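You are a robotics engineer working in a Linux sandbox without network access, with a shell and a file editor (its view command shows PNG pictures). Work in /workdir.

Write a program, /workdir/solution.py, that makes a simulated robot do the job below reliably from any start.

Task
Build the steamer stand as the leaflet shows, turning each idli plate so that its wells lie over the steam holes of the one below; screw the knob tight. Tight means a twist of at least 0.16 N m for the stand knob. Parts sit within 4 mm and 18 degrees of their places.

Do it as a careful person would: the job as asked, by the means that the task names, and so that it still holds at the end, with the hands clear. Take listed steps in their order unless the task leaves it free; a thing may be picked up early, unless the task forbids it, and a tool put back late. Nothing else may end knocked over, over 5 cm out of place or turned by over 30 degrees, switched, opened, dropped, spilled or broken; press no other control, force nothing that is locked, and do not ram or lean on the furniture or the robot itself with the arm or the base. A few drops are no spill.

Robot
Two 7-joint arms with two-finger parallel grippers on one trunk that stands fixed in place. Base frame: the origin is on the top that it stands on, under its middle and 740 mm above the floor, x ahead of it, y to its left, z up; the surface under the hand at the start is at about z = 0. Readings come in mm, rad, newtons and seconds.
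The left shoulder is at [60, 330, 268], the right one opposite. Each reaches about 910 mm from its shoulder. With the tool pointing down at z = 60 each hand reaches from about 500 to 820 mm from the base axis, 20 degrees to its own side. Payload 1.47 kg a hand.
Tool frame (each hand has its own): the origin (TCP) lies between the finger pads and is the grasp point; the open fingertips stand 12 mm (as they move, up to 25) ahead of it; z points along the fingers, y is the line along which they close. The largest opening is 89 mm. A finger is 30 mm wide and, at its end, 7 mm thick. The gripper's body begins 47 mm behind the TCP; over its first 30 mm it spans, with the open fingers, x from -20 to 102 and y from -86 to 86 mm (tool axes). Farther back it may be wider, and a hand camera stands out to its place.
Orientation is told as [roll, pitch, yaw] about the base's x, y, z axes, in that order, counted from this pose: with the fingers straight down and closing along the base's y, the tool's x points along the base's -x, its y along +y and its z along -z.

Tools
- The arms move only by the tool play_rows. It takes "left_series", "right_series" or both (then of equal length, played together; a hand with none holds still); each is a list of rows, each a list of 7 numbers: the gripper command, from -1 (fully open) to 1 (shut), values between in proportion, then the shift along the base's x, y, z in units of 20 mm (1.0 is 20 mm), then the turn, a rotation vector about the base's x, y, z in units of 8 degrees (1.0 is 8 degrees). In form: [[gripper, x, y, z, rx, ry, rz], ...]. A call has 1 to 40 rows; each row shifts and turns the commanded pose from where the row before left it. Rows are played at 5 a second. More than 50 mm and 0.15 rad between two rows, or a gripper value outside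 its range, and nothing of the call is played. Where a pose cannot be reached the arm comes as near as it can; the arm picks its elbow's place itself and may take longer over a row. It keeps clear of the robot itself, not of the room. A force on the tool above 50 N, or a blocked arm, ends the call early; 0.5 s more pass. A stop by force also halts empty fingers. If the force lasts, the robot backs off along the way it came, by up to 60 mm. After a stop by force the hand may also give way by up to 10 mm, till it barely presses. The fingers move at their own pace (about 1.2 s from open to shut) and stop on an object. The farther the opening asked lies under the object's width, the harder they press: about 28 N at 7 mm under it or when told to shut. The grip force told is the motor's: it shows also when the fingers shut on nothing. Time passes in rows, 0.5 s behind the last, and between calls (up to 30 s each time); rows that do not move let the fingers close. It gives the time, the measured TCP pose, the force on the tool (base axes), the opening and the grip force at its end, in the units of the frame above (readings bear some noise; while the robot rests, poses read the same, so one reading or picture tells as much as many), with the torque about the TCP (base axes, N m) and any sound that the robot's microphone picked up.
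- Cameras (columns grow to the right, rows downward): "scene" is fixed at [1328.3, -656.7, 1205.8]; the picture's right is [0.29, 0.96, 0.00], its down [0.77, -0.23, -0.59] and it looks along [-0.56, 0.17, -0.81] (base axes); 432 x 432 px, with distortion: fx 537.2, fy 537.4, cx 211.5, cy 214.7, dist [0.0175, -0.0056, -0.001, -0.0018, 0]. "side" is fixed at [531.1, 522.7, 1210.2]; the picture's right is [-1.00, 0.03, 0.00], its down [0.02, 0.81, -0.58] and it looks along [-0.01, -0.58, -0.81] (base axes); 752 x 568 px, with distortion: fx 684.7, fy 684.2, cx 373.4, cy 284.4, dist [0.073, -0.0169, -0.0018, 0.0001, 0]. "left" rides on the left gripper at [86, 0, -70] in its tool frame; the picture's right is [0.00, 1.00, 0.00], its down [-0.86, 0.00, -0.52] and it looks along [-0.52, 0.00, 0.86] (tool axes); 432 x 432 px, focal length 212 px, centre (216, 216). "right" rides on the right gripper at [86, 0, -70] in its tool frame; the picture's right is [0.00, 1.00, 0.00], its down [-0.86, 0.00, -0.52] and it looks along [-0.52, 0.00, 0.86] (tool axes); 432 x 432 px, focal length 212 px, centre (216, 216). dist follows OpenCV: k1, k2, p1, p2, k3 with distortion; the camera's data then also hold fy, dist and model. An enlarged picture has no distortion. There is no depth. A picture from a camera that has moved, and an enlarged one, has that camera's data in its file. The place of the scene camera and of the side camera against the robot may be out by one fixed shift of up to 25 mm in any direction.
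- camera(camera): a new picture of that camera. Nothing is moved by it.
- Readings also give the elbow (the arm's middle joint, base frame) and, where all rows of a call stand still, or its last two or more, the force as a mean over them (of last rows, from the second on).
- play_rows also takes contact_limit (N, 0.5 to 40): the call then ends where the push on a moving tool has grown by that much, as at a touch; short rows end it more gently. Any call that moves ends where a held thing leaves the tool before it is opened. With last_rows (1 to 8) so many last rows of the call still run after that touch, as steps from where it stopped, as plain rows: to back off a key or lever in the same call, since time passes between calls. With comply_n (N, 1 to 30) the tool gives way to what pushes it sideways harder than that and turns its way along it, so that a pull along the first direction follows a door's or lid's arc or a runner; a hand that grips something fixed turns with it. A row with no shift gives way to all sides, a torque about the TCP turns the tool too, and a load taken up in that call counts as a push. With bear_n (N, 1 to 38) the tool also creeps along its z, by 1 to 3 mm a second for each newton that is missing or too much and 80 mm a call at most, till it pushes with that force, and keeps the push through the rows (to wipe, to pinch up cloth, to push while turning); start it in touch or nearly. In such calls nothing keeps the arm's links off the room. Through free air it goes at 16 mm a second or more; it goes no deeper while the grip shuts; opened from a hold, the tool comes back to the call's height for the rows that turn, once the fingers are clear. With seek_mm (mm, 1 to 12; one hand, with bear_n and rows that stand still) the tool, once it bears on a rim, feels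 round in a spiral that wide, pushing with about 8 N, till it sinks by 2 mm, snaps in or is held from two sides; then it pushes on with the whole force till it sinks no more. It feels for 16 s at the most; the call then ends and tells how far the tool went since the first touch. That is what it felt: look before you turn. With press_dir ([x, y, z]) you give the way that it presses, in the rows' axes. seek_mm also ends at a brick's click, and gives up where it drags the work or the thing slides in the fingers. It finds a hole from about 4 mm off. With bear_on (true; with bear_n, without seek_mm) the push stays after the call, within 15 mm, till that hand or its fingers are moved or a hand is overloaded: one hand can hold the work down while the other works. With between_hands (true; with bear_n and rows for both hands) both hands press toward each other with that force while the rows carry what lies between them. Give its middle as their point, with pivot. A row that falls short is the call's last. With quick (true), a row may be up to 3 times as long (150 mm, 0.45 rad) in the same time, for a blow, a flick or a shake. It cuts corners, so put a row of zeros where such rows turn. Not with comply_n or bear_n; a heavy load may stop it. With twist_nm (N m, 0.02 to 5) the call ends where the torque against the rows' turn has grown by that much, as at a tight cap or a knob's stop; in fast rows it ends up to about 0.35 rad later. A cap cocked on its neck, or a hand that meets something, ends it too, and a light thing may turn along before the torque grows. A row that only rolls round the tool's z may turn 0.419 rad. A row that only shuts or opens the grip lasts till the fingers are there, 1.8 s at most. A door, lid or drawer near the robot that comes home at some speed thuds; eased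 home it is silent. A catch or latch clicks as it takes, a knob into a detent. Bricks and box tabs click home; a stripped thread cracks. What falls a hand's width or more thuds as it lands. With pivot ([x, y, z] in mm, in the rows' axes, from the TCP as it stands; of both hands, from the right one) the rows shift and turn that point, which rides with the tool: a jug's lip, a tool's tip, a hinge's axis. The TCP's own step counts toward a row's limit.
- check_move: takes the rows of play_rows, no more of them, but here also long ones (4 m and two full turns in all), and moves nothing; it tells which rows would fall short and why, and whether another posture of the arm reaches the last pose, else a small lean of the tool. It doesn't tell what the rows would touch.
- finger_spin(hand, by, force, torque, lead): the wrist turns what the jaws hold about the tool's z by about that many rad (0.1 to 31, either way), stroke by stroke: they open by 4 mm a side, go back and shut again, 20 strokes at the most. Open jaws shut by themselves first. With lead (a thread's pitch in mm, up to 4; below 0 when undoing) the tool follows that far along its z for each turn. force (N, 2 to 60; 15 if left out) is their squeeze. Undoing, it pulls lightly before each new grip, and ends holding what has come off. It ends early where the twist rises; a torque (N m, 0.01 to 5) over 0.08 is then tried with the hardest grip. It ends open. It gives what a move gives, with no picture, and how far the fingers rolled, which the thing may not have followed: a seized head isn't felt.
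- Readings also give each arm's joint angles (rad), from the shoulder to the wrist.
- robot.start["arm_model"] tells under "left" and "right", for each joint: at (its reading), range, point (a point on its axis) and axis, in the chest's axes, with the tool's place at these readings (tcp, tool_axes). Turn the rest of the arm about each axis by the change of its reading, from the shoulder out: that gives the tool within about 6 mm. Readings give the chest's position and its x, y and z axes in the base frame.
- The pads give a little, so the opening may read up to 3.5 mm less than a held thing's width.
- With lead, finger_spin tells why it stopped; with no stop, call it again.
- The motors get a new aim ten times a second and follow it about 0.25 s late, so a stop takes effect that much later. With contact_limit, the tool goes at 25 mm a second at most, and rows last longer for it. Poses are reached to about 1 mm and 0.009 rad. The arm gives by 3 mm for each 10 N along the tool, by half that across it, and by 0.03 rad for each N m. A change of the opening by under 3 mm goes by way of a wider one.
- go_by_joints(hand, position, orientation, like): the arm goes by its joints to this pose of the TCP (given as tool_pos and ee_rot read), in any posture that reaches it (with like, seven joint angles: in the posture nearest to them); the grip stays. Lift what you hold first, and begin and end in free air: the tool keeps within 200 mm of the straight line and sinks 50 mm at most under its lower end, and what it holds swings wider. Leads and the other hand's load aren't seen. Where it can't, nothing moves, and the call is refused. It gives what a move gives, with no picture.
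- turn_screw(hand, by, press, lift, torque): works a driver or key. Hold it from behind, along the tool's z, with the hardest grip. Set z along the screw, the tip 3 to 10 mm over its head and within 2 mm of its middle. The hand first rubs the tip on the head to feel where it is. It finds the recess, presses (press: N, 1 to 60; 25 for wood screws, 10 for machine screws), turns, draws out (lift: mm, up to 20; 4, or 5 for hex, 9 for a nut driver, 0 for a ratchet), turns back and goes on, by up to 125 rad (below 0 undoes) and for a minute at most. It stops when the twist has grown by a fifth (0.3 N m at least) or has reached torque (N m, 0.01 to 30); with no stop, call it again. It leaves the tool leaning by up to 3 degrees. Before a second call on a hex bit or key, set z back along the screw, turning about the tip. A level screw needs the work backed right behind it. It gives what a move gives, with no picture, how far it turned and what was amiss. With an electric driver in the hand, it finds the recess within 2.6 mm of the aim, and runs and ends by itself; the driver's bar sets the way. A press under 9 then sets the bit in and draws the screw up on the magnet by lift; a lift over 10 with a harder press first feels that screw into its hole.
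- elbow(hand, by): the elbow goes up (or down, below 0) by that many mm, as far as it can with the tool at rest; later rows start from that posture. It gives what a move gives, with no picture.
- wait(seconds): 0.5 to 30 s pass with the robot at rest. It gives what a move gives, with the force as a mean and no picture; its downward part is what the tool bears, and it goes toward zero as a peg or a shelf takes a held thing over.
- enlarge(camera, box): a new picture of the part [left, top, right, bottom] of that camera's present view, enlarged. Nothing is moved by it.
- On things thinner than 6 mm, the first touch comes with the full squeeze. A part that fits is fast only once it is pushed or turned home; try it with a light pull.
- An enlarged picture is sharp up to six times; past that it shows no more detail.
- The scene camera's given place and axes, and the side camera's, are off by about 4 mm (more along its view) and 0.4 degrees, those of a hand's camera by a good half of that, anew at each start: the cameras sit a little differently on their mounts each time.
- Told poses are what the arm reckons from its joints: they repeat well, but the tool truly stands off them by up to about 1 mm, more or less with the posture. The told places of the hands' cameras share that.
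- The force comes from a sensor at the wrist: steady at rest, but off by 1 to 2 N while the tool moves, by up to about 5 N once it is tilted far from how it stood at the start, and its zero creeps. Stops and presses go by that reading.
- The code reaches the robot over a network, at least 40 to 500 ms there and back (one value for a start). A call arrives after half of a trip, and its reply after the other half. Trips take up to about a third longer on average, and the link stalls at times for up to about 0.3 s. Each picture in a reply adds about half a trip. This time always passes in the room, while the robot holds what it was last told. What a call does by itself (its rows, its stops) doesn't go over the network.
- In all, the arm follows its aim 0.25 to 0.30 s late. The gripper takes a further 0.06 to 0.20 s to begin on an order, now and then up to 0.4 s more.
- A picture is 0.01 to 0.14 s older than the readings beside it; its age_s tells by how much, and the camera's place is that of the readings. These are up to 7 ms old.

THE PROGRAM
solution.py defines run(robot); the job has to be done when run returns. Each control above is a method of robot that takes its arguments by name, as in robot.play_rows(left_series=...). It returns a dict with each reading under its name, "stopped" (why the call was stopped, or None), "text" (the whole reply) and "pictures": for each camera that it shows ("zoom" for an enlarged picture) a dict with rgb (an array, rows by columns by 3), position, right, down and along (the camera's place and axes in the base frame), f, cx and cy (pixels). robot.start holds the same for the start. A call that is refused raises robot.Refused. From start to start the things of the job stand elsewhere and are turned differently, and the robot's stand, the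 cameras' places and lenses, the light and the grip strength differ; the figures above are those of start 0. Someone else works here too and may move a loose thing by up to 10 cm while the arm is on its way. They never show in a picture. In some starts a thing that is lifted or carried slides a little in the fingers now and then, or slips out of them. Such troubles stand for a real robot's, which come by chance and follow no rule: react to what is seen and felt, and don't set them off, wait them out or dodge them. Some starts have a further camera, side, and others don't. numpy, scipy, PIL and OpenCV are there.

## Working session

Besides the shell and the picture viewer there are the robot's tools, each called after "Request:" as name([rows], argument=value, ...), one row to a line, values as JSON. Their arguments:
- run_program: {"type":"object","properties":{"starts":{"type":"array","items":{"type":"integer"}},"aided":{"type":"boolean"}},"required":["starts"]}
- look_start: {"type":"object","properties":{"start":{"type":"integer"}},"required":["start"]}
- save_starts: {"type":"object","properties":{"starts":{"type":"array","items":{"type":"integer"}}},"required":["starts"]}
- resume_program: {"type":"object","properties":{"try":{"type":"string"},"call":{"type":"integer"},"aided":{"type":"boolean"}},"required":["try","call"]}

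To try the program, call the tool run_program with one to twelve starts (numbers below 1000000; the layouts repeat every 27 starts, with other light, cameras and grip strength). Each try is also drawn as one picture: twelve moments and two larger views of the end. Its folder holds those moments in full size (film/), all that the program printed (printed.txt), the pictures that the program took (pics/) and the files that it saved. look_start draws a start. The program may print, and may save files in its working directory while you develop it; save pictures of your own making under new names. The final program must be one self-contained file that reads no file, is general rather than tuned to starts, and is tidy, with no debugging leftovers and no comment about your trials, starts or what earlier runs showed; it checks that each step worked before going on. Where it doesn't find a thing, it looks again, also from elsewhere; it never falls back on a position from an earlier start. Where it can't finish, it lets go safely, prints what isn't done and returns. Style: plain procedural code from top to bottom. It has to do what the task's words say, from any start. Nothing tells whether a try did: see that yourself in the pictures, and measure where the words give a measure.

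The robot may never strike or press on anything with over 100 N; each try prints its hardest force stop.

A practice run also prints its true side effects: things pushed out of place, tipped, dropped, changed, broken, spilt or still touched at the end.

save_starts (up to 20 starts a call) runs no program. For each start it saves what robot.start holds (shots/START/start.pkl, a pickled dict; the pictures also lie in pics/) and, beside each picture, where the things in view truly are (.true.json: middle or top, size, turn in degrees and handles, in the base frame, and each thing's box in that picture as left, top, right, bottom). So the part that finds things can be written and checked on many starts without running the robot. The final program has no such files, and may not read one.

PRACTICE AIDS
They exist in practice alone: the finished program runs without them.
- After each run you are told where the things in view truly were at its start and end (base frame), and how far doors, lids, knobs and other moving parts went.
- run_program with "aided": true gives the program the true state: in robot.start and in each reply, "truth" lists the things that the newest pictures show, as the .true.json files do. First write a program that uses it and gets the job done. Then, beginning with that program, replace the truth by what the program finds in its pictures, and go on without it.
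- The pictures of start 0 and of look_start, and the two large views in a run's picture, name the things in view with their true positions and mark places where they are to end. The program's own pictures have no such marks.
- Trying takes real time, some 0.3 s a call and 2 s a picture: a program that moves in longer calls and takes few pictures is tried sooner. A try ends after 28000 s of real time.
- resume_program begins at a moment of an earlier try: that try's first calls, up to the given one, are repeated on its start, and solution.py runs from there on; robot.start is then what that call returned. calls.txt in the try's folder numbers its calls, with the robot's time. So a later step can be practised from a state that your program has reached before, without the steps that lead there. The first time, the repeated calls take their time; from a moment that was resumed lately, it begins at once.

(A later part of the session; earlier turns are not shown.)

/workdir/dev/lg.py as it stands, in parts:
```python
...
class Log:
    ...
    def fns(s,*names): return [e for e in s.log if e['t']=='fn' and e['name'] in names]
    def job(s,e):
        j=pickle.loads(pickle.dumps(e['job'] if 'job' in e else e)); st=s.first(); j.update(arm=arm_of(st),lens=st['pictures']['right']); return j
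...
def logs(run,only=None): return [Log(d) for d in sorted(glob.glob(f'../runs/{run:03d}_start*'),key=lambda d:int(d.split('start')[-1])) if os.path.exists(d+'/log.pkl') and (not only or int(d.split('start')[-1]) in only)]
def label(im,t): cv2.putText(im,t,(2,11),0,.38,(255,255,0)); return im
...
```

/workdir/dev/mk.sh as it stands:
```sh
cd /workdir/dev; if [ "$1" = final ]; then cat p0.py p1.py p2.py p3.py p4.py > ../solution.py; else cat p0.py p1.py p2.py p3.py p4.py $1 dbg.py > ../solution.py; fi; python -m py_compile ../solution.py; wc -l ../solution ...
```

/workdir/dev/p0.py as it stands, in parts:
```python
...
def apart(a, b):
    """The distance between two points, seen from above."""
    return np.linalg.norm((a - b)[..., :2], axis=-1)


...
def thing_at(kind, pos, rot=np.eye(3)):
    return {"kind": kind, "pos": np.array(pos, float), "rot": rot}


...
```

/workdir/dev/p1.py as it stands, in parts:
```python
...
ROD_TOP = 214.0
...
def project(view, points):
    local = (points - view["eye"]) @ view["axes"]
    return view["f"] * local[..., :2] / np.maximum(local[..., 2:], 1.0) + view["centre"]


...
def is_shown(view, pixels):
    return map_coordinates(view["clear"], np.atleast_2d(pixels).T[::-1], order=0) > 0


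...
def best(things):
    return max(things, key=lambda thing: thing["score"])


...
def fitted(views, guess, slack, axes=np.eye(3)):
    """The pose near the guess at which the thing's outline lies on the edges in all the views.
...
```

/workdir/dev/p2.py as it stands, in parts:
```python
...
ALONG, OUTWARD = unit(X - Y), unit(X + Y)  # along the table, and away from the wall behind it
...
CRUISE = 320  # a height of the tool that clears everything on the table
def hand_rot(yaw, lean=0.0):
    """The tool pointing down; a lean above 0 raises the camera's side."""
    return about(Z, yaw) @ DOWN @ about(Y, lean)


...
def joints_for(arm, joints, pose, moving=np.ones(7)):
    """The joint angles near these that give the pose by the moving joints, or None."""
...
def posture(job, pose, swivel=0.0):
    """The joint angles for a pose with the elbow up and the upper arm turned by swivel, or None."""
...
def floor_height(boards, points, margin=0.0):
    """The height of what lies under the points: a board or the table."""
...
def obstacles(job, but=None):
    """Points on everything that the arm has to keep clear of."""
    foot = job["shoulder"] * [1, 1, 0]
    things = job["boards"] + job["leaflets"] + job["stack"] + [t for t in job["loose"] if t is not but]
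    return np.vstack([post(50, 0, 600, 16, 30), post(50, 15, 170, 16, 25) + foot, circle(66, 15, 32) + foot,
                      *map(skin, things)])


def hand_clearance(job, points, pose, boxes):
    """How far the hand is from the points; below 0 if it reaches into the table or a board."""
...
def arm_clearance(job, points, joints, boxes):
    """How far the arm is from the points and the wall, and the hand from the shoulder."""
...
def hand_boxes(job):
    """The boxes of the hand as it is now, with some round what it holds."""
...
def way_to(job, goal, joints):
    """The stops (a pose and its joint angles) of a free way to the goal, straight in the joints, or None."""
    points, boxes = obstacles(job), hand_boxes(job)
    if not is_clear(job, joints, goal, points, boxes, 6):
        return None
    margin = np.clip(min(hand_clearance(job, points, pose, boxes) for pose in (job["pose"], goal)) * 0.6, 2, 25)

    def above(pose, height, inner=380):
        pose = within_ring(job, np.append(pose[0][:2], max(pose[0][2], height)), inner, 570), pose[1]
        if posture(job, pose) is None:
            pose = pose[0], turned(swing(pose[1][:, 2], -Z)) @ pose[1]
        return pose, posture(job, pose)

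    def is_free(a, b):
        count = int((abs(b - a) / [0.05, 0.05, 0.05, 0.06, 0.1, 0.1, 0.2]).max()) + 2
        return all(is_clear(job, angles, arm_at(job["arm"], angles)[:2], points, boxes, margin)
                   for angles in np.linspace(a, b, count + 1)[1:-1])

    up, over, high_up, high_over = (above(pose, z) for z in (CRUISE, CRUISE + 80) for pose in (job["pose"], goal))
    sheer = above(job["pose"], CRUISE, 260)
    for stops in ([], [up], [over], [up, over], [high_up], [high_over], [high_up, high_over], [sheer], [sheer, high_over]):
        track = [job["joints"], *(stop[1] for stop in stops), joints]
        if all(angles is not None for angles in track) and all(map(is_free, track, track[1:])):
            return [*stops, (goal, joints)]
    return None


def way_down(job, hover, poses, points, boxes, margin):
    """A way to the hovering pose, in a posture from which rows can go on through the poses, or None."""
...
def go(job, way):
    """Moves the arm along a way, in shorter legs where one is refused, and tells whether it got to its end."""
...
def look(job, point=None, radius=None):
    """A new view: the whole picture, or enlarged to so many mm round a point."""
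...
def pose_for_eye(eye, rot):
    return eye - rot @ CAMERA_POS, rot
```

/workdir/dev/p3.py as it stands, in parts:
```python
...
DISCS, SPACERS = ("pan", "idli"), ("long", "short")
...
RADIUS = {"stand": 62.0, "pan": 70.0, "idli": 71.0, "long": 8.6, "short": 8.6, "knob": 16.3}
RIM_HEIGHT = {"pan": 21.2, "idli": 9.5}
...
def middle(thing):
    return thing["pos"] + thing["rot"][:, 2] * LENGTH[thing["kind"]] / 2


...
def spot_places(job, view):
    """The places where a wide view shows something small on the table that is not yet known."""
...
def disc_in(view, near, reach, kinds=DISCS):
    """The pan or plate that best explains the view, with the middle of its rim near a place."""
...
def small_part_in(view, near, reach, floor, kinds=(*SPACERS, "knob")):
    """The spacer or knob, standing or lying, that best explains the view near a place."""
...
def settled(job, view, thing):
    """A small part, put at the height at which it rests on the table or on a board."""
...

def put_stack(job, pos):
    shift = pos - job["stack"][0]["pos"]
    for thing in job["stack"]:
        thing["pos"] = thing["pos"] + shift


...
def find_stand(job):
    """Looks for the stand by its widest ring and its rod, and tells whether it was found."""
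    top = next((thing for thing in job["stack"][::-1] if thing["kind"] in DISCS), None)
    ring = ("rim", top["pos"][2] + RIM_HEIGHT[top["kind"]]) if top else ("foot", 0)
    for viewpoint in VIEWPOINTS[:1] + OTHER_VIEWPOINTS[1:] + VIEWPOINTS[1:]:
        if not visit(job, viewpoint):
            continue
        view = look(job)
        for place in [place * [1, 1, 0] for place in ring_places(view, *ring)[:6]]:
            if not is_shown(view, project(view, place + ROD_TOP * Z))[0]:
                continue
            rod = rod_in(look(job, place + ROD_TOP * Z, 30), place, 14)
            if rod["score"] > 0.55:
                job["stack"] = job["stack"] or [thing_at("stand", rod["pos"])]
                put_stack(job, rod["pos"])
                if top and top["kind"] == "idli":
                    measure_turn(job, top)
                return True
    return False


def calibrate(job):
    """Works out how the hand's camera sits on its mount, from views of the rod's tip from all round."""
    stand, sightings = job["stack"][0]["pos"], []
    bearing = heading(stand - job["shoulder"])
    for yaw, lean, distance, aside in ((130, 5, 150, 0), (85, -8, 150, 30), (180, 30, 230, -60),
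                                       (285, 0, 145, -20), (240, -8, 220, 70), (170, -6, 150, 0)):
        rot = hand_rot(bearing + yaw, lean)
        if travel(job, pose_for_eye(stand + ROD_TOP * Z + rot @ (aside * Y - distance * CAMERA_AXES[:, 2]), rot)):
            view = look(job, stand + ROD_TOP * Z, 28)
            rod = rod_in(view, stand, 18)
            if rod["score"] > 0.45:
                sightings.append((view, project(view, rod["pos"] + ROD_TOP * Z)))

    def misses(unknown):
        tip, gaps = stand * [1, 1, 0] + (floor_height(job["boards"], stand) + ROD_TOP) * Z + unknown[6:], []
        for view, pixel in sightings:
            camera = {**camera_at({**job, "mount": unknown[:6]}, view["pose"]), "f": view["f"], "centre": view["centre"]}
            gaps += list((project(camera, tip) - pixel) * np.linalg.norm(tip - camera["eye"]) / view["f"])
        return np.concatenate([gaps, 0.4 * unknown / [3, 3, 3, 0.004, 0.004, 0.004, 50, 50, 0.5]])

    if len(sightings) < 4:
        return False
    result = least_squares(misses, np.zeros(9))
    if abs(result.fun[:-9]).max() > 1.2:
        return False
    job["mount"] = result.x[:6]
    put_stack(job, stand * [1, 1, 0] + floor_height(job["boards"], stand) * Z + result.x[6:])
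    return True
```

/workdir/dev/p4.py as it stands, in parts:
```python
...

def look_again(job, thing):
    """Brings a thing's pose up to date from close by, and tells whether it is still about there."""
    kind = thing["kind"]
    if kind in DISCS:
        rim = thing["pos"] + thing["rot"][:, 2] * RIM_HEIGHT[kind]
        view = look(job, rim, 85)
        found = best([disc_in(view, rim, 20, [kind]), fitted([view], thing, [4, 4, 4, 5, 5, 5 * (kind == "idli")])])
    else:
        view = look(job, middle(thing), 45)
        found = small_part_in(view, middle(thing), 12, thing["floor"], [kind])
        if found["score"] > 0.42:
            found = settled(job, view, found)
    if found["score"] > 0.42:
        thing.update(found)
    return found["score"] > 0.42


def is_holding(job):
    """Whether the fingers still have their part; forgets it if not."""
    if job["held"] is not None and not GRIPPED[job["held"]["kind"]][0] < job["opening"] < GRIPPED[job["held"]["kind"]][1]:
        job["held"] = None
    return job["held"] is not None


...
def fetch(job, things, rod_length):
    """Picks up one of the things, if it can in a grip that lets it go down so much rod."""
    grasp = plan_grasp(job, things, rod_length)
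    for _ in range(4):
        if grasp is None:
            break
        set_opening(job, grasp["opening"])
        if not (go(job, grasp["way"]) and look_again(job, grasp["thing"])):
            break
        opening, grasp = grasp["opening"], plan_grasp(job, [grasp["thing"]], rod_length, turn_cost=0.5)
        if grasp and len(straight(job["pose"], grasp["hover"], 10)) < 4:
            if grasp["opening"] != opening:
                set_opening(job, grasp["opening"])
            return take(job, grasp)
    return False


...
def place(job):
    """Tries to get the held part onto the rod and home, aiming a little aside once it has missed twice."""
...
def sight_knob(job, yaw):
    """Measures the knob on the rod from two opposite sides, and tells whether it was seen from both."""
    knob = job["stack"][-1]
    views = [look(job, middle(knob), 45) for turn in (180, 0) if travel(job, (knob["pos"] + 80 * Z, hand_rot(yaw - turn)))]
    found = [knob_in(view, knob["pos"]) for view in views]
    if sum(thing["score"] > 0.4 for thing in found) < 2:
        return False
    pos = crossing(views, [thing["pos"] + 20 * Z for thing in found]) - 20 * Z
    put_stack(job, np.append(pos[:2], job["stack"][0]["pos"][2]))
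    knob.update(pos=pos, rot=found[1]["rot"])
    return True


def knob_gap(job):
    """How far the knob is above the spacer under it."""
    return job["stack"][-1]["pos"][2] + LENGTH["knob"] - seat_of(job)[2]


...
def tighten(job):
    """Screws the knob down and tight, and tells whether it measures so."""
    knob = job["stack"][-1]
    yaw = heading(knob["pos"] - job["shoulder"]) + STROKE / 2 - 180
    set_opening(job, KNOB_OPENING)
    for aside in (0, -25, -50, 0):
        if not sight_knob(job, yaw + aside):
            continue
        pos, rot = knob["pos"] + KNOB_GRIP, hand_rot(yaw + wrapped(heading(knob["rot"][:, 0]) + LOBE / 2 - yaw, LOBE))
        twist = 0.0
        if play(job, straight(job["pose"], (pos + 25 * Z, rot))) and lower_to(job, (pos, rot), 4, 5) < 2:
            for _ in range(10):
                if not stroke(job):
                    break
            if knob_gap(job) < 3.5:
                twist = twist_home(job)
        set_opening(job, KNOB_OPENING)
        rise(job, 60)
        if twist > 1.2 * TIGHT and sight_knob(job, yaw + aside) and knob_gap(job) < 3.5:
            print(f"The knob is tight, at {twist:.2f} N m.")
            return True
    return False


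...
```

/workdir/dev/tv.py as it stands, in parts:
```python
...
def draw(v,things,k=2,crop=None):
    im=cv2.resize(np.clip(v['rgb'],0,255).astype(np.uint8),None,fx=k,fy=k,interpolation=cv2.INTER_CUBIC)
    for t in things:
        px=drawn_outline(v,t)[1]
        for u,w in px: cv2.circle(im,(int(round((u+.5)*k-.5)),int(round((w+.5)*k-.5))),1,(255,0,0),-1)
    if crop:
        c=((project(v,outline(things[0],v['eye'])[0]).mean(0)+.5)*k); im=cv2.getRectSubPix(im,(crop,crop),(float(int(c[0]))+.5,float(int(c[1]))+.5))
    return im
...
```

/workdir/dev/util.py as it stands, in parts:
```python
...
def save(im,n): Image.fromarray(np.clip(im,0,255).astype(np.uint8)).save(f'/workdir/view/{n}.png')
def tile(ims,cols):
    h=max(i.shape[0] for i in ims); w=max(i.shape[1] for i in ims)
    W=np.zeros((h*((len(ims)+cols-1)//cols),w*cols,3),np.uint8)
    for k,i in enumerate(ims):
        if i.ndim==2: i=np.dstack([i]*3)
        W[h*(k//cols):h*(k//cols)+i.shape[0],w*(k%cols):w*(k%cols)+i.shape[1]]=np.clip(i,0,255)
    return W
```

```bash
cd /workdir/dev && python - <<'E'
s=open('p3.py').read()
s=s.replace('''def put_stack(job, pos):
    shift = pos - job["stack"][0]["pos"]
''','''def put_stack(job, pos):
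    """Notes that the rod, with all that is on it, runs through this place."""
    shift = (pos - job["stack"][0]["pos"]) * [1, 1, 0]
''')
s=s.replace('''    put_stack(job, stand * [1, 1, 0] + floor_height(job["boards"], stand) * Z + result.x[6:])
''','''    job["stack"][0]["pos"] = stand + result.x[6:]
''')
s=s.replace('''        tip, gaps = stand * [1, 1, 0] + (floor_height(job["boards"], stand) + ROD_TOP) * Z + unknown[6:], []
''','''        tip, gaps = stand + ROD_TOP * Z + unknown[6:], []
''')
s=s.replace('''job["stack"] = job["stack"] or [thing_at("stand", rod["pos"])]''','''job["stack"] = job["stack"] or [thing_at("stand", floor_height(job["boards"], place) * Z)]''')
open('p3.py','w').write(s)
s=open('p4.py').read()
s=s.replace('''put_stack(job, np.append(pos[:2], job["stack"][0]["pos"][2]))''','put_stack(job, pos)').replace("knob_gap(job) < 3.5","knob_gap(job) < 4")
old=s[s.index('def look_again(job, thing):'):s.index('def is_holding(job):')]
new='''def look_again(job, thing):
    """Brings a thing's pose up to date from close by, and tells whether it is still about there."""
    kind = thing["kind"]
    least = 0.35 if kind == "knob" else 0.42  # the black knob shows few of its edges
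    if kind in DISCS:
        rim = thing["pos"] + thing["rot"][:, 2] * RIM_HEIGHT[kind]
        view = look(job, rim, 85)
        found = best([disc_in(view, rim, 20, [kind]), fitted([view], thing, [4, 4, 4, 5, 5, 5 * (kind == "idli")])])
    else:
        view = look(job, middle(thing), 10 + 4 * RADIUS[kind])
        found = small_part_in(view, middle(thing), 12, thing["floor"], [kind])
        if found["score"] > least:
            found = settled(job, view, found)
    if found["score"] > least:
        thing.update(found)
    return found["score"] > least


'''
s=s.replace(old,new)
s=s.replace('''        if not (go(job, grasp["way"]) and look_again(job, grasp["thing"])):
            break
''','''        if not (go(job, grasp["way"]) and look_again(job, grasp["thing"])):
            job["misses"].append(grasp["pose"])
            break
''')
open('p4.py','w').write(s)
s=open('p2.py').read()
s=s.replace('''    sheer = above(job["pose"], CRUISE, 260)
    for stops in ([], [up], [over], [up, over], [high_up], [high_over], [high_up, high_over], [sheer], [sheer, high_over]):
''','''    sheer = [above(job["pose"], z, 260) for z in np.arange(job["pose"][0][2], CRUISE, 70) + 70]
    for stops in ([], [up], [over], [up, over], [high_up], [high_over], [high_up, high_over], sheer, sheer + [high_over]):
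''')
open('p2.py','w').write(s)
E
cat > t24.py <<'E'
from lg import *
L=logs(19,[109])[0]; e=L.fns('set_down')[0]; j=L.job(e)
goal=pose_for_eye(340*ALONG+170*OUTWARD+440*Z,hand_rot(135,12))
print(hand_clearance(j,obstacles(j),j['pose'],hand_boxes(j)),arm_clearance(j,obstacles(j),j['joints'],hand_boxes(j)),j['joints'],posture(j,j['pose']))
w=way_down(j,goal,[],None,None,0); print(w and [s[0][0] for s in w])
for z in (0,30,70,140,200):
    p=(j['pose'][0]+z*Z,j['pose'][1]); print(z,hand_clearance(j,obstacles(j),p,hand_boxes(j)),[round(arm_clearance(j,obstacles(j),q,hand_boxes(j)),1) for q in(posture(j,p),joints_for(j['arm'],j['joints'],p))])
print([L.calls[n]['out']['right_joint angles'] for n in (404,407,410)])
E
python t24.py
```

```text
16.54339135408199 102.7237314823847 [-0.35 -0.25 -0.01  2.61  0.38  0.71  1.7 ] [-0.36 -0.24  0.    2.61  0.38  0.71  1.69]
[array([ 422.01, -424.96,  208.59]), array([ 422.01, -424.96,  278.59]), array([ 422.01, -424.96,  348.59]), array([311.63, -71.21, 353.81])]
0 16.54339135408199 [np.float64(102.5), np.float64(102.4)]
30 15.938481014674158 [np.float64(120.8), np.float64(120.7)]
70 19.594736837493134 [np.float64(125.0), np.float64(125.0)]
140 inf [np.float64(125.0), np.float64(125.0)]
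200 inf [np.float64(125.0), np.float64(125.0)]
[[-0.367, -0.25, 0.007, 2.615, 0.374, 0.709, 1.703], [-0.307, 0.07, 0.01, 2.651, 0.679, 0.382, 1.41], [-0.354, -0.246, -0.005, 2.611, 0.379, 0.709, 1.695]]
```

```bash
cd /workdir/dev && sh mk.sh && timeout 550 python t9b.py 7 17 25
```

```text
1541 ../solution.py
7 p8 s40 p20 l40 i0 l32 i0+ l24 i0 l0 i0 s15 k32/58 > k0 7s
17 p8 s40 p14 l32+ i0+ l32 i0 l32 i0 l0+ i0 s0 k15+ > k0 11s
25 p8 s40 p20 l40 i0+ l32 i0 l24 i0 l25 i0 s15 k0+ 12s
```

Request:
run_program(starts=[135,136,137,142,143,145,149,152,154,160])

```text
start 135: the program ran to its end; ended at 814 s after 442 calls; force stops 0; side effects: none; picture: runs/020_start135/film.png
truly, at the start (base frame, mm): steamer stand middle [501.0, -395.0, 107.0], turned 130.0 degrees; dhokla pan middle [883.0, -596.0, 23.0], turned 131.0 degrees; short spacer middle [602.0, -163.0, 7.0], turned 45.0 degrees; dhokla pan middle [676.0, -725.0, 23.0], turned -152.0 degrees; long spacer middle [660.0, -213.0, 13.0], turned -104.0 degrees; idli plate middle [554.0, -567.0, 24.0], turned -134.0 degrees; long spacer middle [638.0, -334.0, 13.0], turned -113.0 degrees; idli plate middle [408.0, -203.0, 24.0], turned 44.0 degrees; long spacer middle [638.0, -247.0, 13.0], turned -55.0 degrees; idli plate middle [182.0, -162.0, 24.0], turned 35.0 degrees; long spacer middle [404.0, -480.0, 13.0], turned 58.0 degrees; idli plate middle [303.0, 31.0, 22.0], turned 27.0 degrees; short spacer middle [406.0, -335.0, 19.0], turned 121.0 degrees; stand knob middle [687.0, -270.0, 13.0], turned 162.0 degrees; steamer stand leaflet middle [283.0, -619.0, 133.0], turned 123.0 degrees; plate board middle [341.0, -175.0, 6.0], turned 135.0 degrees
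truly, at the end (base frame, mm): steamer stand middle [502.0, -397.0, 107.0], turned 127.0 degrees; dhokla pan middle [503.0, -397.0, 61.0], turned 127.0 degrees; short spacer middle [502.0, -396.0, 193.0], turned 51.0 degrees; dhokla pan middle [503.0, -398.0, 25.0], turned -155.0 degrees; long spacer middle [502.0, -397.0, 142.0], turned -95.0 degrees; idli plate middle [502.0, -397.0, 98.0], turned -137.0 degrees; long spacer middle [502.0, -397.0, 113.0], turned -109.0 degrees; idli plate middle [502.0, -397.0, 126.0], turned 43.0 degrees; long spacer middle [503.0, -397.0, 170.0], turned -65.0 degrees; idli plate middle [502.0, -398.0, 183.0], turned 43.0 degrees; long spacer middle [502.0, -398.0, 85.0], turned 63.0 degrees; idli plate middle [502.0, -397.0, 155.0], turned -17.0 degrees; short spacer middle [502.0, -397.0, 43.0], turned 126.0 degrees; stand knob middle [502.0, -397.0, 214.0], turned -123.0 degrees; plate board middle [341.0, -175.0, 6.0], turned 135.0 degrees
The knob is tight, at 0.24 N m.
The steamer stand is built.
22survey
clock 813.5 calls 442 cpu 36

start 136: the program ran to its end; ended at 848 s after 467 calls; force stops 0; side effects: none; picture: runs/020_start136/film.png
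truly, at the start (base frame, mm): steamer stand middle [520.0, -357.0, 107.0], turned 135.0 degrees; dhokla pan middle [844.0, -521.0, 23.0], turned -79.0 degrees; short spacer middle [727.0, -340.0, 19.0], turned -135.0 degrees; dhokla pan middle [685.0, -742.0, 23.0], turned -39.0 degrees; long spacer middle [734.0, -417.0, 25.0], turned -165.0 degrees; idli plate middle [570.0, -532.0, 24.0], turned 141.0 degrees; long spacer middle [435.0, -482.0, 13.0], turned -167.0 degrees; idli plate middle [327.0, -291.0, 24.0], turned -8.0 degrees; long spacer middle [619.0, -218.0, 13.0], turned -14.0 degrees; idli plate middle [169.0, -170.0, 24.0], turned 56.0 degrees; long spacer middle [445.0, -36.0, 25.0], turned -142.0 degrees; idli plate middle [274.0, 16.0, 21.0], turned -136.0 degrees; short spacer middle [435.0, -213.0, 19.0], turned 71.0 degrees; stand knob middle [425.0, -422.0, 13.0], turned -89.0 degrees; steamer stand leaflet middle [308.0, -636.0, 133.0], turned 127.0 degrees; plate board middle [343.0, -159.0, 6.0], turned 135.0 degrees
truly, at the end (base frame, mm): steamer stand middle [523.0, -357.0, 107.0], turned 127.0 degrees; dhokla pan middle [523.0, -357.0, 61.0], turned -87.0 degrees; short spacer middle [524.0, -356.0, 193.0], turned -161.0 degrees; dhokla pan middle [524.0, -357.0, 25.0], turned -46.0 degrees; long spacer middle [524.0, -357.0, 170.0], turned -179.0 degrees; idli plate middle [523.0, -357.0, 98.0], turned 126.0 degrees; long spacer middle [523.0, -357.0, 85.0], turned -169.0 degrees; idli plate middle [523.0, -357.0, 126.0], turned -55.0 degrees; long spacer middle [523.0, -357.0, 113.0], turned -16.0 degrees; idli plate middle [524.0, -357.0, 183.0], turned 58.0 degrees; long spacer middle [523.0, -357.0, 142.0], turned -146.0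 degrees; idli plate middle [523.0, -357.0, 155.0], turned -116.0 degrees; short spacer middle [523.0, -357.0, 43.0], turned 52.0 degrees; stand knob middle [523.0, -357.0, 214.0], turned 174.0 degrees; plate board middle [343.0, -159.0, 6.0], turned 135.0 degrees
The knob is tight, at 0.25 N m.
The steamer stand is built.
22survey 371set_do
clock 847.7 calls 467 cpu 42

start 137: the program ran to its end; ended at 815 s after 507 calls; force stops 0; side effects: none; picture: runs/020_start137/film.png
truly, at the start (base frame, mm): steamer stand middle [535.0, -268.0, 107.0], turned 66.0 degrees; dhokla pan middle [871.0, -468.0, 23.0], turned 132.0 degrees; short spacer middle [626.0, -172.0, 7.0], turned 178.0 degrees; dhokla pan middle [723.0, -652.0, 23.0], turned -173.0 degrees; long spacer middle [433.0, -351.0, 13.0], turned -80.0 degrees; idli plate middle [627.0, -443.0, 24.0], turned -39.0 degrees; long spacer middle [734.0, -390.0, 25.0], turned 37.0 degrees; idli plate middle [361.0, -180.0, 24.0], turned 134.0 degrees; long spacer middle [585.0, -127.0, 13.0], turned -95.0 degrees; idli plate middle [143.0, -112.0, 22.0], turned -45.0 degrees; long spacer middle [562.0, -32.0, 8.0], turned -44.0 degrees; idli plate middle [267.0, 23.0, 24.0], turned 42.0 degrees; short spacer middle [239.0, -228.0, 7.0], turned -131.0 degrees; stand knob middle [471.0, -412.0, 13.0], turned -89.0 degrees; steamer stand leaflet middle [282.0, -540.0, 133.0], turned 143.0 degrees; plate board middle [343.0, -88.0, 6.0], turned 135.0 degrees
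truly, at the end (base frame, mm): steamer stand middle [535.0, -271.0, 107.0], turned 55.0 degrees; dhokla pan middle [534.0, -271.0, 61.0], turned 122.0 degrees; short spacer middle [535.0, -271.0, 43.0], turned 175.0 degrees; dhokla pan middle [535.0, -271.0, 25.0], turned 175.0 degrees; long spacer middle [535.0, -272.0, 85.0], turned -77.0 degrees; idli plate middle [535.0, -272.0, 155.0], turned -85.0 degrees; long spacer middle [535.0, -272.0, 170.0], turned 31.0 degrees; idli plate middle [535.0, -272.0, 126.0], turned 95.0 degrees; long spacer middle [535.0, -272.0, 113.0], turned -97.0 degrees; idli plate middle [534.0, -272.0, 183.0], turned -25.0 degrees; long spacer middle [534.0, -272.0, 142.0], turned -25.0 degrees; idli plate middle [534.0, -271.0, 98.0], turned 35.0 degrees; short spacer middle [534.0, -272.0, 193.0], turned -133.0 degrees; stand knob middle [535.0, -271.0, 214.0], turned 116.0 degrees; plate board middle [343.0, -88.0, 6.0], turned 135.0 degrees; steamer stand leaflet middle [282.0, -540.0, 133.0], turned 143.0 degrees
The knob is tight, at 0.24 N m.
The steamer stand is built.
22survey 126fetch 129take 134measur 138survey 372fetch 381survey
clock 814.5 calls 507 cpu 49

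start 142: the program ran to its end; ended at 875 s after 515 calls; force stops 0; side effects: none; picture: runs/020_start142/film.png
truly, at the start (base frame, mm): steamer stand middle [455.0, -425.0, 107.0], turned -49.0 degrees; dhokla pan middle [863.0, -591.0, 23.0], turned 147.0 degrees; short spacer middle [773.0, -400.0, 19.0], turned -171.0 degrees; dhokla pan middle [729.0, -734.0, 23.0], turned -141.0 degrees; long spacer middle [712.0, -466.0, 25.0], turned 123.0 degrees; idli plate middle [585.0, -543.0, 24.0], turned 140.0 degrees; long spacer middle [627.0, -310.0, 13.0], turned 136.0 degrees; idli plate middle [343.0, -279.0, 24.0], turned -175.0 degrees; long spacer middle [610.0, -338.0, 13.0], turned 48.0 degrees; idli plate middle [223.0, -159.0, 24.0], turned -130.0 degrees; long spacer middle [612.0, -230.0, 13.0], turned 51.0 degrees; idli plate middle [368.0, -18.0, 24.0], turned 29.0 degrees; short spacer middle [694.0, -248.0, 7.0], turned -46.0 degrees; stand knob middle [561.0, -201.0, 17.0], turned 46.0 degrees; plate board middle [343.0, -159.0, 6.0], turned 135.0 degrees; steamer stand leaflet middle [259.0, -580.0, 133.0], turned 131.0 degrees
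truly, at the end (base frame, mm): steamer stand middle [461.0, -428.0, 107.0], turned -50.0 degrees; dhokla pan middle [461.0, -427.0, 61.0], turned 145.0 degrees; short spacer middle [461.0, -428.0, 193.0], turned -151.0 degrees; dhokla pan middle [461.0, -428.0, 25.0], turned -141.0 degrees; long spacer middle [461.0, -428.0, 170.0], turned 123.0 degrees; idli plate middle [461.0, -428.0, 126.0], turned 89.0 degrees; long spacer middle [461.0, -427.0, 113.0], turned 148.0 degrees; idli plate middle [461.0, -428.0, 155.0], turned 149.0 degrees; long spacer middle [461.0, -428.0, 142.0], turned 59.0 degrees; idli plate middle [461.0, -428.0, 183.0], turned -151.0 degrees; long spacer middle [461.0, -428.0, 85.0], turned 42.0 degrees; idli plate middle [461.0, -428.0, 98.0], turned 29.0 degrees; short spacer middle [461.0, -428.0, 43.0], turned -30.0 degrees; stand knob middle [461.0, -428.0, 214.0], turned 113.0 degrees; plate board middle [343.0, -159.0, 6.0], turned 135.0 degrees
The knob is tight, at 0.24 N m.
The steamer stand is built.
22survey 80fetch 83take 89measur 93survey 368thread 424set_do
clock 874.8 calls 515 cpu 52

start 143: the program ran to its end; ended at 727 s after 446 calls; force stops 0; side effects: none; picture: runs/020_start143/film.png
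truly, at the start (base frame, mm): steamer stand middle [403.0, -416.0, 107.0], turned -40.0 degrees; dhokla pan middle [842.0, -570.0, 22.0], turned -122.0 degrees; short spacer middle [595.0, -194.0, 7.0], turned -119.0 degrees; dhokla pan middle [651.0, -677.0, 23.0], turned -143.0 degrees; long spacer middle [636.0, -278.0, 8.0], turned 15.0 degrees; idli plate middle [551.0, -510.0, 24.0], turned 147.0 degrees; long spacer middle [494.0, -222.0, 13.0], turned -78.0 degrees; idli plate middle [302.0, -247.0, 24.0], turned -176.0 degrees; long spacer middle [738.0, -305.0, 13.0], turned 42.0 degrees; idli plate middle [185.0, -124.0, 24.0], turned -131.0 degrees; long spacer middle [450.0, -274.0, 13.0], turned -43.0 degrees; idli plate middle [308.0, -7.0, 24.0], turned 159.0 degrees; short spacer middle [458.0, -97.0, 19.0], turned -102.0 degrees; stand knob middle [607.0, -372.0, 25.0], turned 174.0 degrees; steamer stand leaflet middle [304.0, -624.0, 133.0], turned 131.0 degrees; plate board middle [305.0, -127.0, 6.0], turned 134.0 degrees
truly, at the end (base frame, mm): steamer stand middle [409.0, -416.0, 107.0], turned -45.0 degrees; dhokla pan middle [410.0, -416.0, 61.0], turned -125.0 degrees; short spacer middle [410.0, -417.0, 193.0], turned -140.0 degrees; dhokla pan middle [410.0, -416.0, 25.0], turned -146.0 degrees; long spacer middle [409.0, -417.0, 170.0], turned 85.0 degrees; idli plate middle [410.0, -417.0, 126.0], turned 99.0 degrees; long spacer middle [410.0, -416.0, 113.0], turned -81.0 degrees; idli plate middle [410.0, -416.0, 155.0], turned 160.0 degrees; long spacer middle [409.0, -417.0, 142.0], turned 44.0 degrees; idli plate middle [409.0, -417.0, 183.0], turned -140.0 degrees; long spacer middle [409.0, -416.0, 85.0], turned -56.0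 degrees; idli plate middle [410.0, -417.0, 98.0], turned 159.0 degrees; short spacer middle [410.0, -416.0, 43.0], turned -127.0 degrees; stand knob middle [409.0, -416.0, 214.0], turned -173.0 degrees; plate board middle [305.0, -127.0, 6.0], turned 134.0 degrees
The knob is tight, at 0.25 N m.
The steamer stand is built.
20survey
clock 726.4 calls 446 cpu 36

start 145: the program ran to its end; ended at 914 s after 764 calls; force stops 0; side effects: none; picture: runs/020_start145/film.png
truly, at the start (base frame, mm): steamer stand middle [550.0, -265.0, 107.0], turned 139.0 degrees; dhokla pan middle [863.0, -444.0, 23.0], turned 12.0 degrees; short spacer middle [731.0, -260.0, 19.0], turned -86.0 degrees; dhokla pan middle [727.0, -625.0, 23.0], turned 59.0 degrees; long spacer middle [643.0, -167.0, 13.0], turned 124.0 degrees; idli plate middle [568.0, -486.0, 24.0], turned 135.0 degrees; long spacer middle [533.0, -100.0, 25.0], turned -63.0 degrees; idli plate middle [347.0, -233.0, 24.0], turned 143.0 degrees; long spacer middle [582.0, -159.0, 13.0], turned -91.0 degrees; idli plate middle [227.0, -86.0, 24.0], turned -130.0 degrees; long spacer middle [525.0, 14.0, 8.0], turned 144.0 degrees; idli plate middle [387.0, 33.0, 24.0], turned 139.0 degrees; short spacer middle [490.0, -120.0, 19.0], turned -77.0 degrees; stand knob middle [489.0, -396.0, 13.0], turned -34.0 degrees; steamer stand leaflet middle [335.0, -566.0, 133.0], turned 143.0 degrees; plate board middle [348.0, -86.0, 6.0], turned 135.0 degrees
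truly, at the end (base frame, mm): steamer stand middle [552.0, -260.0, 107.0], turned 136.0 degrees; dhokla pan middle [552.0, -260.0, 61.0], turned 9.0 degrees; short spacer middle [552.0, -260.0, 193.0], turned -78.0 degrees; dhokla pan middle [552.0, -261.0, 25.0], turned 57.0 degrees; long spacer middle [552.0, -260.0, 113.0], turned 132.0 degrees; idli plate middle [552.0, -260.0, 126.0], turned 72.0 degrees; long spacer middle [552.0, -260.0, 142.0], turned -63.0 degrees; idli plate middle [551.0, -260.0, 183.0], turned -167.0 degrees; long spacer middle [552.0, -260.0, 85.0], turned -86.0 degrees; idli plate middle [551.0, -260.0, 155.0], turned -108.0 degrees; long spacer middle [551.0, -260.0, 170.0], turned -108.0 degrees; idli plate middle [552.0, -260.0, 98.0], turned 132.0 degrees; short spacer middle [552.0, -260.0, 43.0], turned -77.0 degrees; stand knob middle [552.0, -260.0, 214.0], turned -125.0 degrees; plate board middle [348.0, -86.0, 6.0], turned 135.0 degrees; steamer stand leaflet middle [335.0, -566.0, 133.0], turned 143.0 degrees
The knob is tight, at 0.25 N m.
The steamer stand is built.
22survey 316fetch 321survey 369fetch 374survey 420fetch 425survey 472fetch 477survey 522fetch 527survey 572fetch 577survey
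clock 914.3 calls 764 cpu 116

start 149: the program ran to its end; ended at 950 s after 478 calls; force stops 0; side effects: none; picture: runs/020_start149/film.png
truly, at the start (base frame, mm): steamer stand middle [472.0, -335.0, 107.0], turned 49.0 degrees; dhokla pan middle [898.0, -533.0, 21.0], turned -48.0 degrees; short spacer middle [559.0, -170.0, 7.0], turned 167.0 degrees; dhokla pan middle [700.0, -677.0, 23.0], turned 169.0 degrees; long spacer middle [383.0, -432.0, 13.0], turned 2.0 degrees; idli plate middle [567.0, -498.0, 24.0], turned 146.0 degrees; long spacer middle [525.0, -255.0, 13.0], turned 77.0 degrees; idli plate middle [281.0, -284.0, 24.0], turned -48.0 degrees; long spacer middle [693.0, -328.0, 25.0], turned 159.0 degrees; idli plate middle [110.0, -128.0, 24.0], turned -1.0 degrees; long spacer middle [612.0, -313.0, 13.0], turned -94.0 degrees; idli plate middle [328.0, 19.0, 24.0], turned 145.0 degrees; short spacer middle [615.0, -259.0, 7.0], turned -93.0 degrees; stand knob middle [646.0, -197.0, 13.0], turned 126.0 degrees; steamer stand leaflet middle [345.0, -630.0, 133.0], turned 135.0 degrees; plate board middle [291.0, -118.0, 6.0], turned 133.0 degrees
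truly, at the end (base frame, mm): steamer stand middle [473.0, -333.0, 107.0], turned 47.0 degrees; dhokla pan middle [472.0, -333.0, 61.0], turned -50.0 degrees; short spacer middle [473.0, -333.0, 193.0], turned 172.0 degrees; dhokla pan middle [472.0, -333.0, 25.0], turned 168.0 degrees; long spacer middle [472.0, -333.0, 113.0], turned 12.0 degrees; idli plate middle [473.0, -333.0, 98.0], turned 148.0 degrees; long spacer middle [472.0, -334.0, 85.0], turned 83.0 degrees; idli plate middle [473.0, -332.0, 183.0], turned -32.0 degrees; long spacer middle [472.0, -333.0, 170.0], turned 164.0 degrees; idli plate middle [472.0, -334.0, 155.0], turned 28.0 degrees; long spacer middle [473.0, -333.0, 142.0], turned -103.0 degrees; idli plate middle [472.0, -333.0, 126.0], turned 88.0 degrees; short spacer middle [473.0, -332.0, 43.0], turned -87.0 degrees; stand knob middle [473.0, -333.0, 214.0], turned -156.0 degrees; plate board middle [291.0, -118.0, 6.0], turned 133.0 degrees
The knob is tight, at 0.24 N m.
The steamer stand is built.
22survey 205fetch 208take 214measur 219survey
clock 950.2 calls 478 cpu 43

start 152: the program ran to its end; ended at 815 s after 514 calls; force stops 0; side effects: none; picture: runs/020_start152/film.png
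truly, at the start (base frame, mm): steamer stand middle [528.0, -371.0, 107.0], turned 136.0 degrees; dhokla pan middle [858.0, -508.0, 23.0], turned -179.0 degrees; short spacer middle [658.0, -286.0, 7.0], turned -77.0 degrees; dhokla pan middle [723.0, -720.0, 23.0], turned 15.0 degrees; long spacer middle [650.0, -413.0, 25.0], turned 42.0 degrees; idli plate middle [601.0, -540.0, 24.0], turned 142.0 degrees; long spacer middle [467.0, -444.0, 13.0], turned 171.0 degrees; idli plate middle [347.0, -277.0, 24.0], turned -177.0 degrees; long spacer middle [656.0, -198.0, 13.0], turned 51.0 degrees; idli plate middle [232.0, -153.0, 24.0], turned -132.0 degrees; long spacer middle [646.0, -346.0, 13.0], turned 166.0 degrees; idli plate middle [351.0, 42.0, 22.0], turned 26.0 degrees; short spacer middle [491.0, -69.0, 19.0], turned 102.0 degrees; stand knob middle [566.0, -252.0, 13.0], turned 124.0 degrees; steamer stand leaflet middle [292.0, -607.0, 133.0], turned 151.0 degrees; plate board middle [352.0, -157.0, 6.0], turned 133.0 degrees
truly, at the end (base frame, mm): steamer stand middle [552.0, -351.0, 107.0], turned 138.0 degrees; dhokla pan middle [552.0, -351.0, 61.0], turned -176.0 degrees; short spacer middle [551.0, -351.0, 43.0], turned -73.0 degrees; dhokla pan middle [552.0, -352.0, 25.0], turned 17.0 degrees; long spacer middle [551.0, -351.0, 113.0], turned 65.0 degrees; idli plate middle [551.0, -352.0, 98.0], turned 137.0 degrees; long spacer middle [551.0, -352.0, 142.0], turned 180.0 degrees; idli plate middle [551.0, -351.0, 126.0], turned -163.0 degrees; long spacer middle [551.0, -352.0, 170.0], turned 60.0 degrees; idli plate middle [551.0, -351.0, 183.0], turned -163.0 degrees; long spacer middle [552.0, -351.0, 85.0], turned 154.0 degrees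; idli plate middle [551.0, -352.0, 155.0], turned 17.0 degrees; short spacer middle [551.0, -351.0, 193.0], turned 91.0 degrees; stand knob middle [552.0, -351.0, 214.0], turned 131.0 degrees; plate board middle [352.0, -157.0, 6.0], turned 133.0 degrees
The knob is tight, at 0.25 N m.
The steamer stand is built.
10calibr 37survey 65fetch 68take 73measur 77survey 423set_do
clock 815.3 calls 514 cpu 50

start 154: the program ran to its end; ended at 702 s after 466 calls; force stops 0; side effects: none; picture: runs/020_start154/film.png
truly, at the start (base frame, mm): steamer stand middle [487.0, -337.0, 107.0], turned 45.0 degrees; dhokla pan middle [880.0, -442.0, 23.0], turned -120.0 degrees; short spacer middle [763.0, -256.0, 8.0], turned -42.0 degrees; dhokla pan middle [765.0, -605.0, 23.0], turned -135.0 degrees; long spacer middle [749.0, -405.0, 25.0], turned -24.0 degrees; idli plate middle [583.0, -481.0, 24.0], turned -30.0 degrees; long spacer middle [441.0, -423.0, 13.0], turned 47.0 degrees; idli plate middle [348.0, -224.0, 24.0], turned -144.0 degrees; long spacer middle [720.0, -318.0, 25.0], turned -119.0 degrees; idli plate middle [152.0, -147.0, 19.0], turned -45.0 degrees; long spacer middle [473.0, -47.0, 25.0], turned -167.0 degrees; idli plate middle [398.0, 46.0, 24.0], turned 39.0 degrees; short spacer middle [634.0, -112.0, 7.0], turned -52.0 degrees; stand knob middle [589.0, -210.0, 13.0], turned -51.0 degrees; steamer stand leaflet middle [303.0, -545.0, 133.0], turned 128.0 degrees; plate board middle [352.0, -83.0, 6.0], turned 136.0 degrees
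truly, at the end (base frame, mm): steamer stand middle [492.0, -337.0, 107.0], turned 42.0 degrees; dhokla pan middle [492.0, -337.0, 61.0], turned -123.0 degrees; short spacer middle [492.0, -338.0, 193.0], turned 42.0 degrees; dhokla pan middle [492.0, -338.0, 25.0], turned -139.0 degrees; long spacer middle [492.0, -338.0, 170.0], turned -34.0 degrees; idli plate middle [491.0, -337.0, 126.0], turned -18.0 degrees; long spacer middle [492.0, -338.0, 85.0], turned 44.0 degrees; idli plate middle [492.0, -338.0, 155.0], turned 161.0 degrees; long spacer middle [492.0, -337.0, 142.0], turned -139.0 degrees; idli plate middle [492.0, -337.0, 183.0], turned -17.0 degrees; long spacer middle [492.0, -337.0, 113.0], turned -152.0 degrees; idli plate middle [492.0, -338.0, 98.0], turned 42.0 degrees; short spacer middle [491.0, -337.0, 43.0], turned -48.0 degrees; stand knob middle [492.0, -337.0, 214.0], turned 37.0 degrees; plate board middle [352.0, -83.0, 6.0], turned 136.0 degrees; steamer stand leaflet middle [303.0, -545.0, 133.0], turned 128.0 degrees
The knob is tight, at 0.28 N m.
The steamer stand is built.
22survey 251thread 345measur
clock 701.8 calls 466 cpu 39

start 160: the program ran to its end; ended at 739 s after 455 calls; force stops 0; side effects: none; picture: runs/020_start160/film.png
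truly, at the start (base frame, mm): steamer stand middle [549.0, -272.0, 107.0], turned 140.0 degrees; dhokla pan middle [897.0, -479.0, 23.0], turned 155.0 degrees; short spacer middle [813.0, -288.0, 7.0], turned -23.0 degrees; dhokla pan middle [718.0, -570.0, 23.0], turned 134.0 degrees; long spacer middle [627.0, -145.0, 13.0], turned -123.0 degrees; idli plate middle [660.0, -393.0, 24.0], turned 50.0 degrees; long spacer middle [795.0, -375.0, 25.0], turned 149.0 degrees; idli plate middle [338.0, -215.0, 24.0], turned -178.0 degrees; long spacer middle [468.0, -153.0, 25.0], turned 119.0 degrees; idli plate middle [153.0, -103.0, 24.0], turned 34.0 degrees; long spacer middle [439.0, -82.0, 25.0], turned -14.0 degrees; idli plate middle [387.0, 35.0, 24.0], turned -122.0 degrees; short spacer middle [718.0, -189.0, 7.0], turned 112.0 degrees; stand knob middle [479.0, -383.0, 13.0], turned -77.0 degrees; plate board middle [344.0, -95.0, 6.0], turned 132.0 degrees; steamer stand leaflet middle [291.0, -524.0, 133.0], turned 141.0 degrees
truly, at the end (base frame, mm): steamer stand middle [553.0, -269.0, 107.0], turned 138.0 degrees; dhokla pan middle [553.0, -269.0, 61.0], turned 154.0 degrees; short spacer middle [553.0, -269.0, 193.0], turned -3.0 degrees; dhokla pan middle [553.0, -269.0, 25.0], turned 132.0 degrees; long spacer middle [553.0, -269.0, 113.0], turned -133.0 degrees; idli plate middle [553.0, -269.0, 98.0], turned 43.0 degrees; long spacer middle [552.0, -269.0, 170.0], turned 139.0 degrees; idli plate middle [553.0, -269.0, 155.0], turned 163.0 degrees; long spacer middle [553.0, -269.0, 85.0], turned 124.0 degrees; idli plate middle [553.0, -269.0, 183.0], turned -18.0 degrees; long spacer middle [553.0, -269.0, 142.0], turned -16.0 degrees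; idli plate middle [553.0, -269.0, 126.0], turned -138.0 degrees; short spacer middle [552.0, -269.0, 43.0], turned 103.0 degrees; stand knob middle [553.0, -269.0, 214.0], turned 174.0 degrees; plate board middle [344.0, -95.0, 6.0], turned 132.0 degrees; steamer stand leaflet middle [291.0, -524.0, 133.0], turned 141.0 degrees
The knob is tight, at 0.25 N m.
The steamer stand is built.
22survey
clock 739.0 calls 455 cpu 47
```

```bash
cd /workdir/dev && sh mk.sh final && cp ../solution.py good_020.py; python st.py 20; python tr.py 20 145 316 321 f; python tr.py 20 145 572 640 f | grep -E 'fetch|plan_g|look_ag|survey' | head -8; python tr.py 20 137 372 381 f
```

```text
1499 ../solution.py
135 maxF 2.4@194 [] gap 1.7
136 maxF 3.2@416 [] gap 2.4
137 maxF 3.9@265 [] gap 2.2
142 maxF 3.2@466 [] gap 2.0
143 maxF 3.0@429 [] gap 2.1
145 maxF 2.5@710 [] gap 2.5
149 maxF 3.5@449 [] gap 1.8
152 maxF 2.8@382 [] gap 2.0
154 maxF 3.1@415 [] gap 2.2
160 maxF 3.3@389 [] gap 2.2
again idli 41 med 0.77 0.64(136:160) 0.65(136:213) 0.70(136:263)
again knob 13 med 0.77 0.43(142:418) 0.73(149:395) 0.74(136:382)
again long 41 med 0.76 0.54(136:288) 0.62(149:315) 0.62(142:331)
again pan 21 med 0.75 0.71(137:104) 0.71(154:61) 0.72(154:111)
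again short 22 med 0.86 0.68(137:376) 0.74(154:353) 0.75(137:396)
held idli 122 med 0.77 0.64(136:228) 0.65(136:219) 0.65(136:176)
held knob 36 med 0.62 0.40(136:398) 0.47(136:371) 0.53(152:425)
held long 122 med 0.74 0.56(136:244) 0.58(154:246) 0.58(135:186)
held pan 60 med 0.67 0.59(136:123) 0.61(149:107) 0.62(136:119)
held short 60 med 0.76 0.61(136:89) 0.64(136:94) 0.66(142:404)
rod 266 med 0.79 0.53(136:145) 0.55(137:434) 0.55(136:324)
seat idli 40 med 0.75 0.62(136:183) 0.65(136:285) 0.65(137:217)
seat knob 10 med 0.70 0.66(136:403) 0.67(142:453) 0.67(137:444)
seat long 40 med 0.75 0.59(136:310) 0.64(136:260) 0.65(136:209)
seat pan 20 med 0.73 0.65(143:81) 0.68(143:131) 0.70(152:181)
seat short 20 med 0.74 0.62(143:106) 0.62(136:361) 0.69(154:108)
sightknob 40 med 0.64 0.47(142:514) 0.55(142:458) 0.57(143:445)
  316 add_part True cpu70
  316 rise True 
  316 fetch False 
  316 plan_grasp None 
  316 look_round None cpu13
  316 rise True 
  317 find_stand True 
  320 rod_in tip (548.4,-262.5,0.0) tilt 0 s0.90 
  321 survey None cpu12
  572 fetch False 
  572 plan_grasp None 
  577 survey None cpu5
  598 fetch True 
  598 plan_grasp long (515.9,4.1,8.6) cost 139 open 31 lean 15 
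  600 look_again True 
  601 plan_grasp long (517.2,3.4,8.6) cost 135 open 31 lean 15 
  625 plan_grasp knob (488.9,-395.8,-0.0) cost 104 open 47 lean 0 
  372 add_part True cpu5
  372 rise True 
  372 fetch False 
  372 plan_grasp short (239.9,-228.5,-0.0) cost 190 open 31 lean 24 
  375 look_again False 
  376 look_round None cpu3
  376 rise True 
  377 find_stand True 
  380 rod_in tip (532.2,-272.6,0.0) tilt 0 s0.89 
  381 survey None cpu2
```

```bash
cd /workdir/dev && cat > t25.py <<'E'
from lg import *
L=logs(20,[145])[0]; P=np.array([525,14,8.6]); ims=[]
for e in L.fns('small_part_in'):
    if apart(np.array(e['args'][1]),P)<25 and (e['n']<372 or e['n']>575):
        o=e['out']; print(e['n'],np.array(e['args'][1]),o['kind'],round(o['score'],2),middle(o),o['rot'][:,2])
        if len(ims)<6: ims.append(label(draw(L.view(e['args'][0]),[o],2,300),str(e['n'])))
for e in L.fns('find_parts'):
    if 316<e['n']<372:
        j=L.job(e); v=L.view(e['args'][1]); pl=spot_places(j,v); d=[apart(p,P) for p in pl]
        print(' wide',e['n'],project(v,P).round(),is_shown(v,project(v,P)),round(abs((P-v['eye'])@ALONG)),'rank',int(np.argmin(d)),round(min(d)))
L=logs(20,[137])[0]
for e in L.fns('small_part_in','fitted'):
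    if e['n']==376 and (e['name']!='fitted' or 'floor' in e['out']):
        o=e['out']; print(e['name'],o['score'],o['pos'],o.get('floor')); ims.append(label(draw(L.view(376),[o],1,300),'137'))
save(tile(ims,4),'a')
E
python t25.py
```

```text
341 [504.65   1.73  22.  ] long 0.32 [508.51   4.72  18.96] [-0.  0.  1.]
596 [518.79   6.41  22.  ] long 0.64 [521.59  13.09  13.92] [ 0.59  0.81 -0.  ]
601 [523.42  14.72   8.6 ] long 0.81 [524.98  14.33   7.89] [ 0.58  0.81 -0.  ]
 wide 323 [124. 264.] [False] 249 rank 24 119
 wide 339 [105. 130.] [ True] 21 rank 15 24
 wide 347 [126. 414.] [False] 518 rank 3 629
 wide 353 [ 69. 468.] [False] 578 rank 7 411
 wide 363 [178. 341.] [False] 387 rank 0 128
 wide 368 [ 68. 305.] [False] 359 rank 4 250
small_part_in 0.6817796977023083 [ 238.92 -228.34   -0.32] None
fitted 0.2437230163714486 [ 252.   -217.94   11.99] 12.0
```

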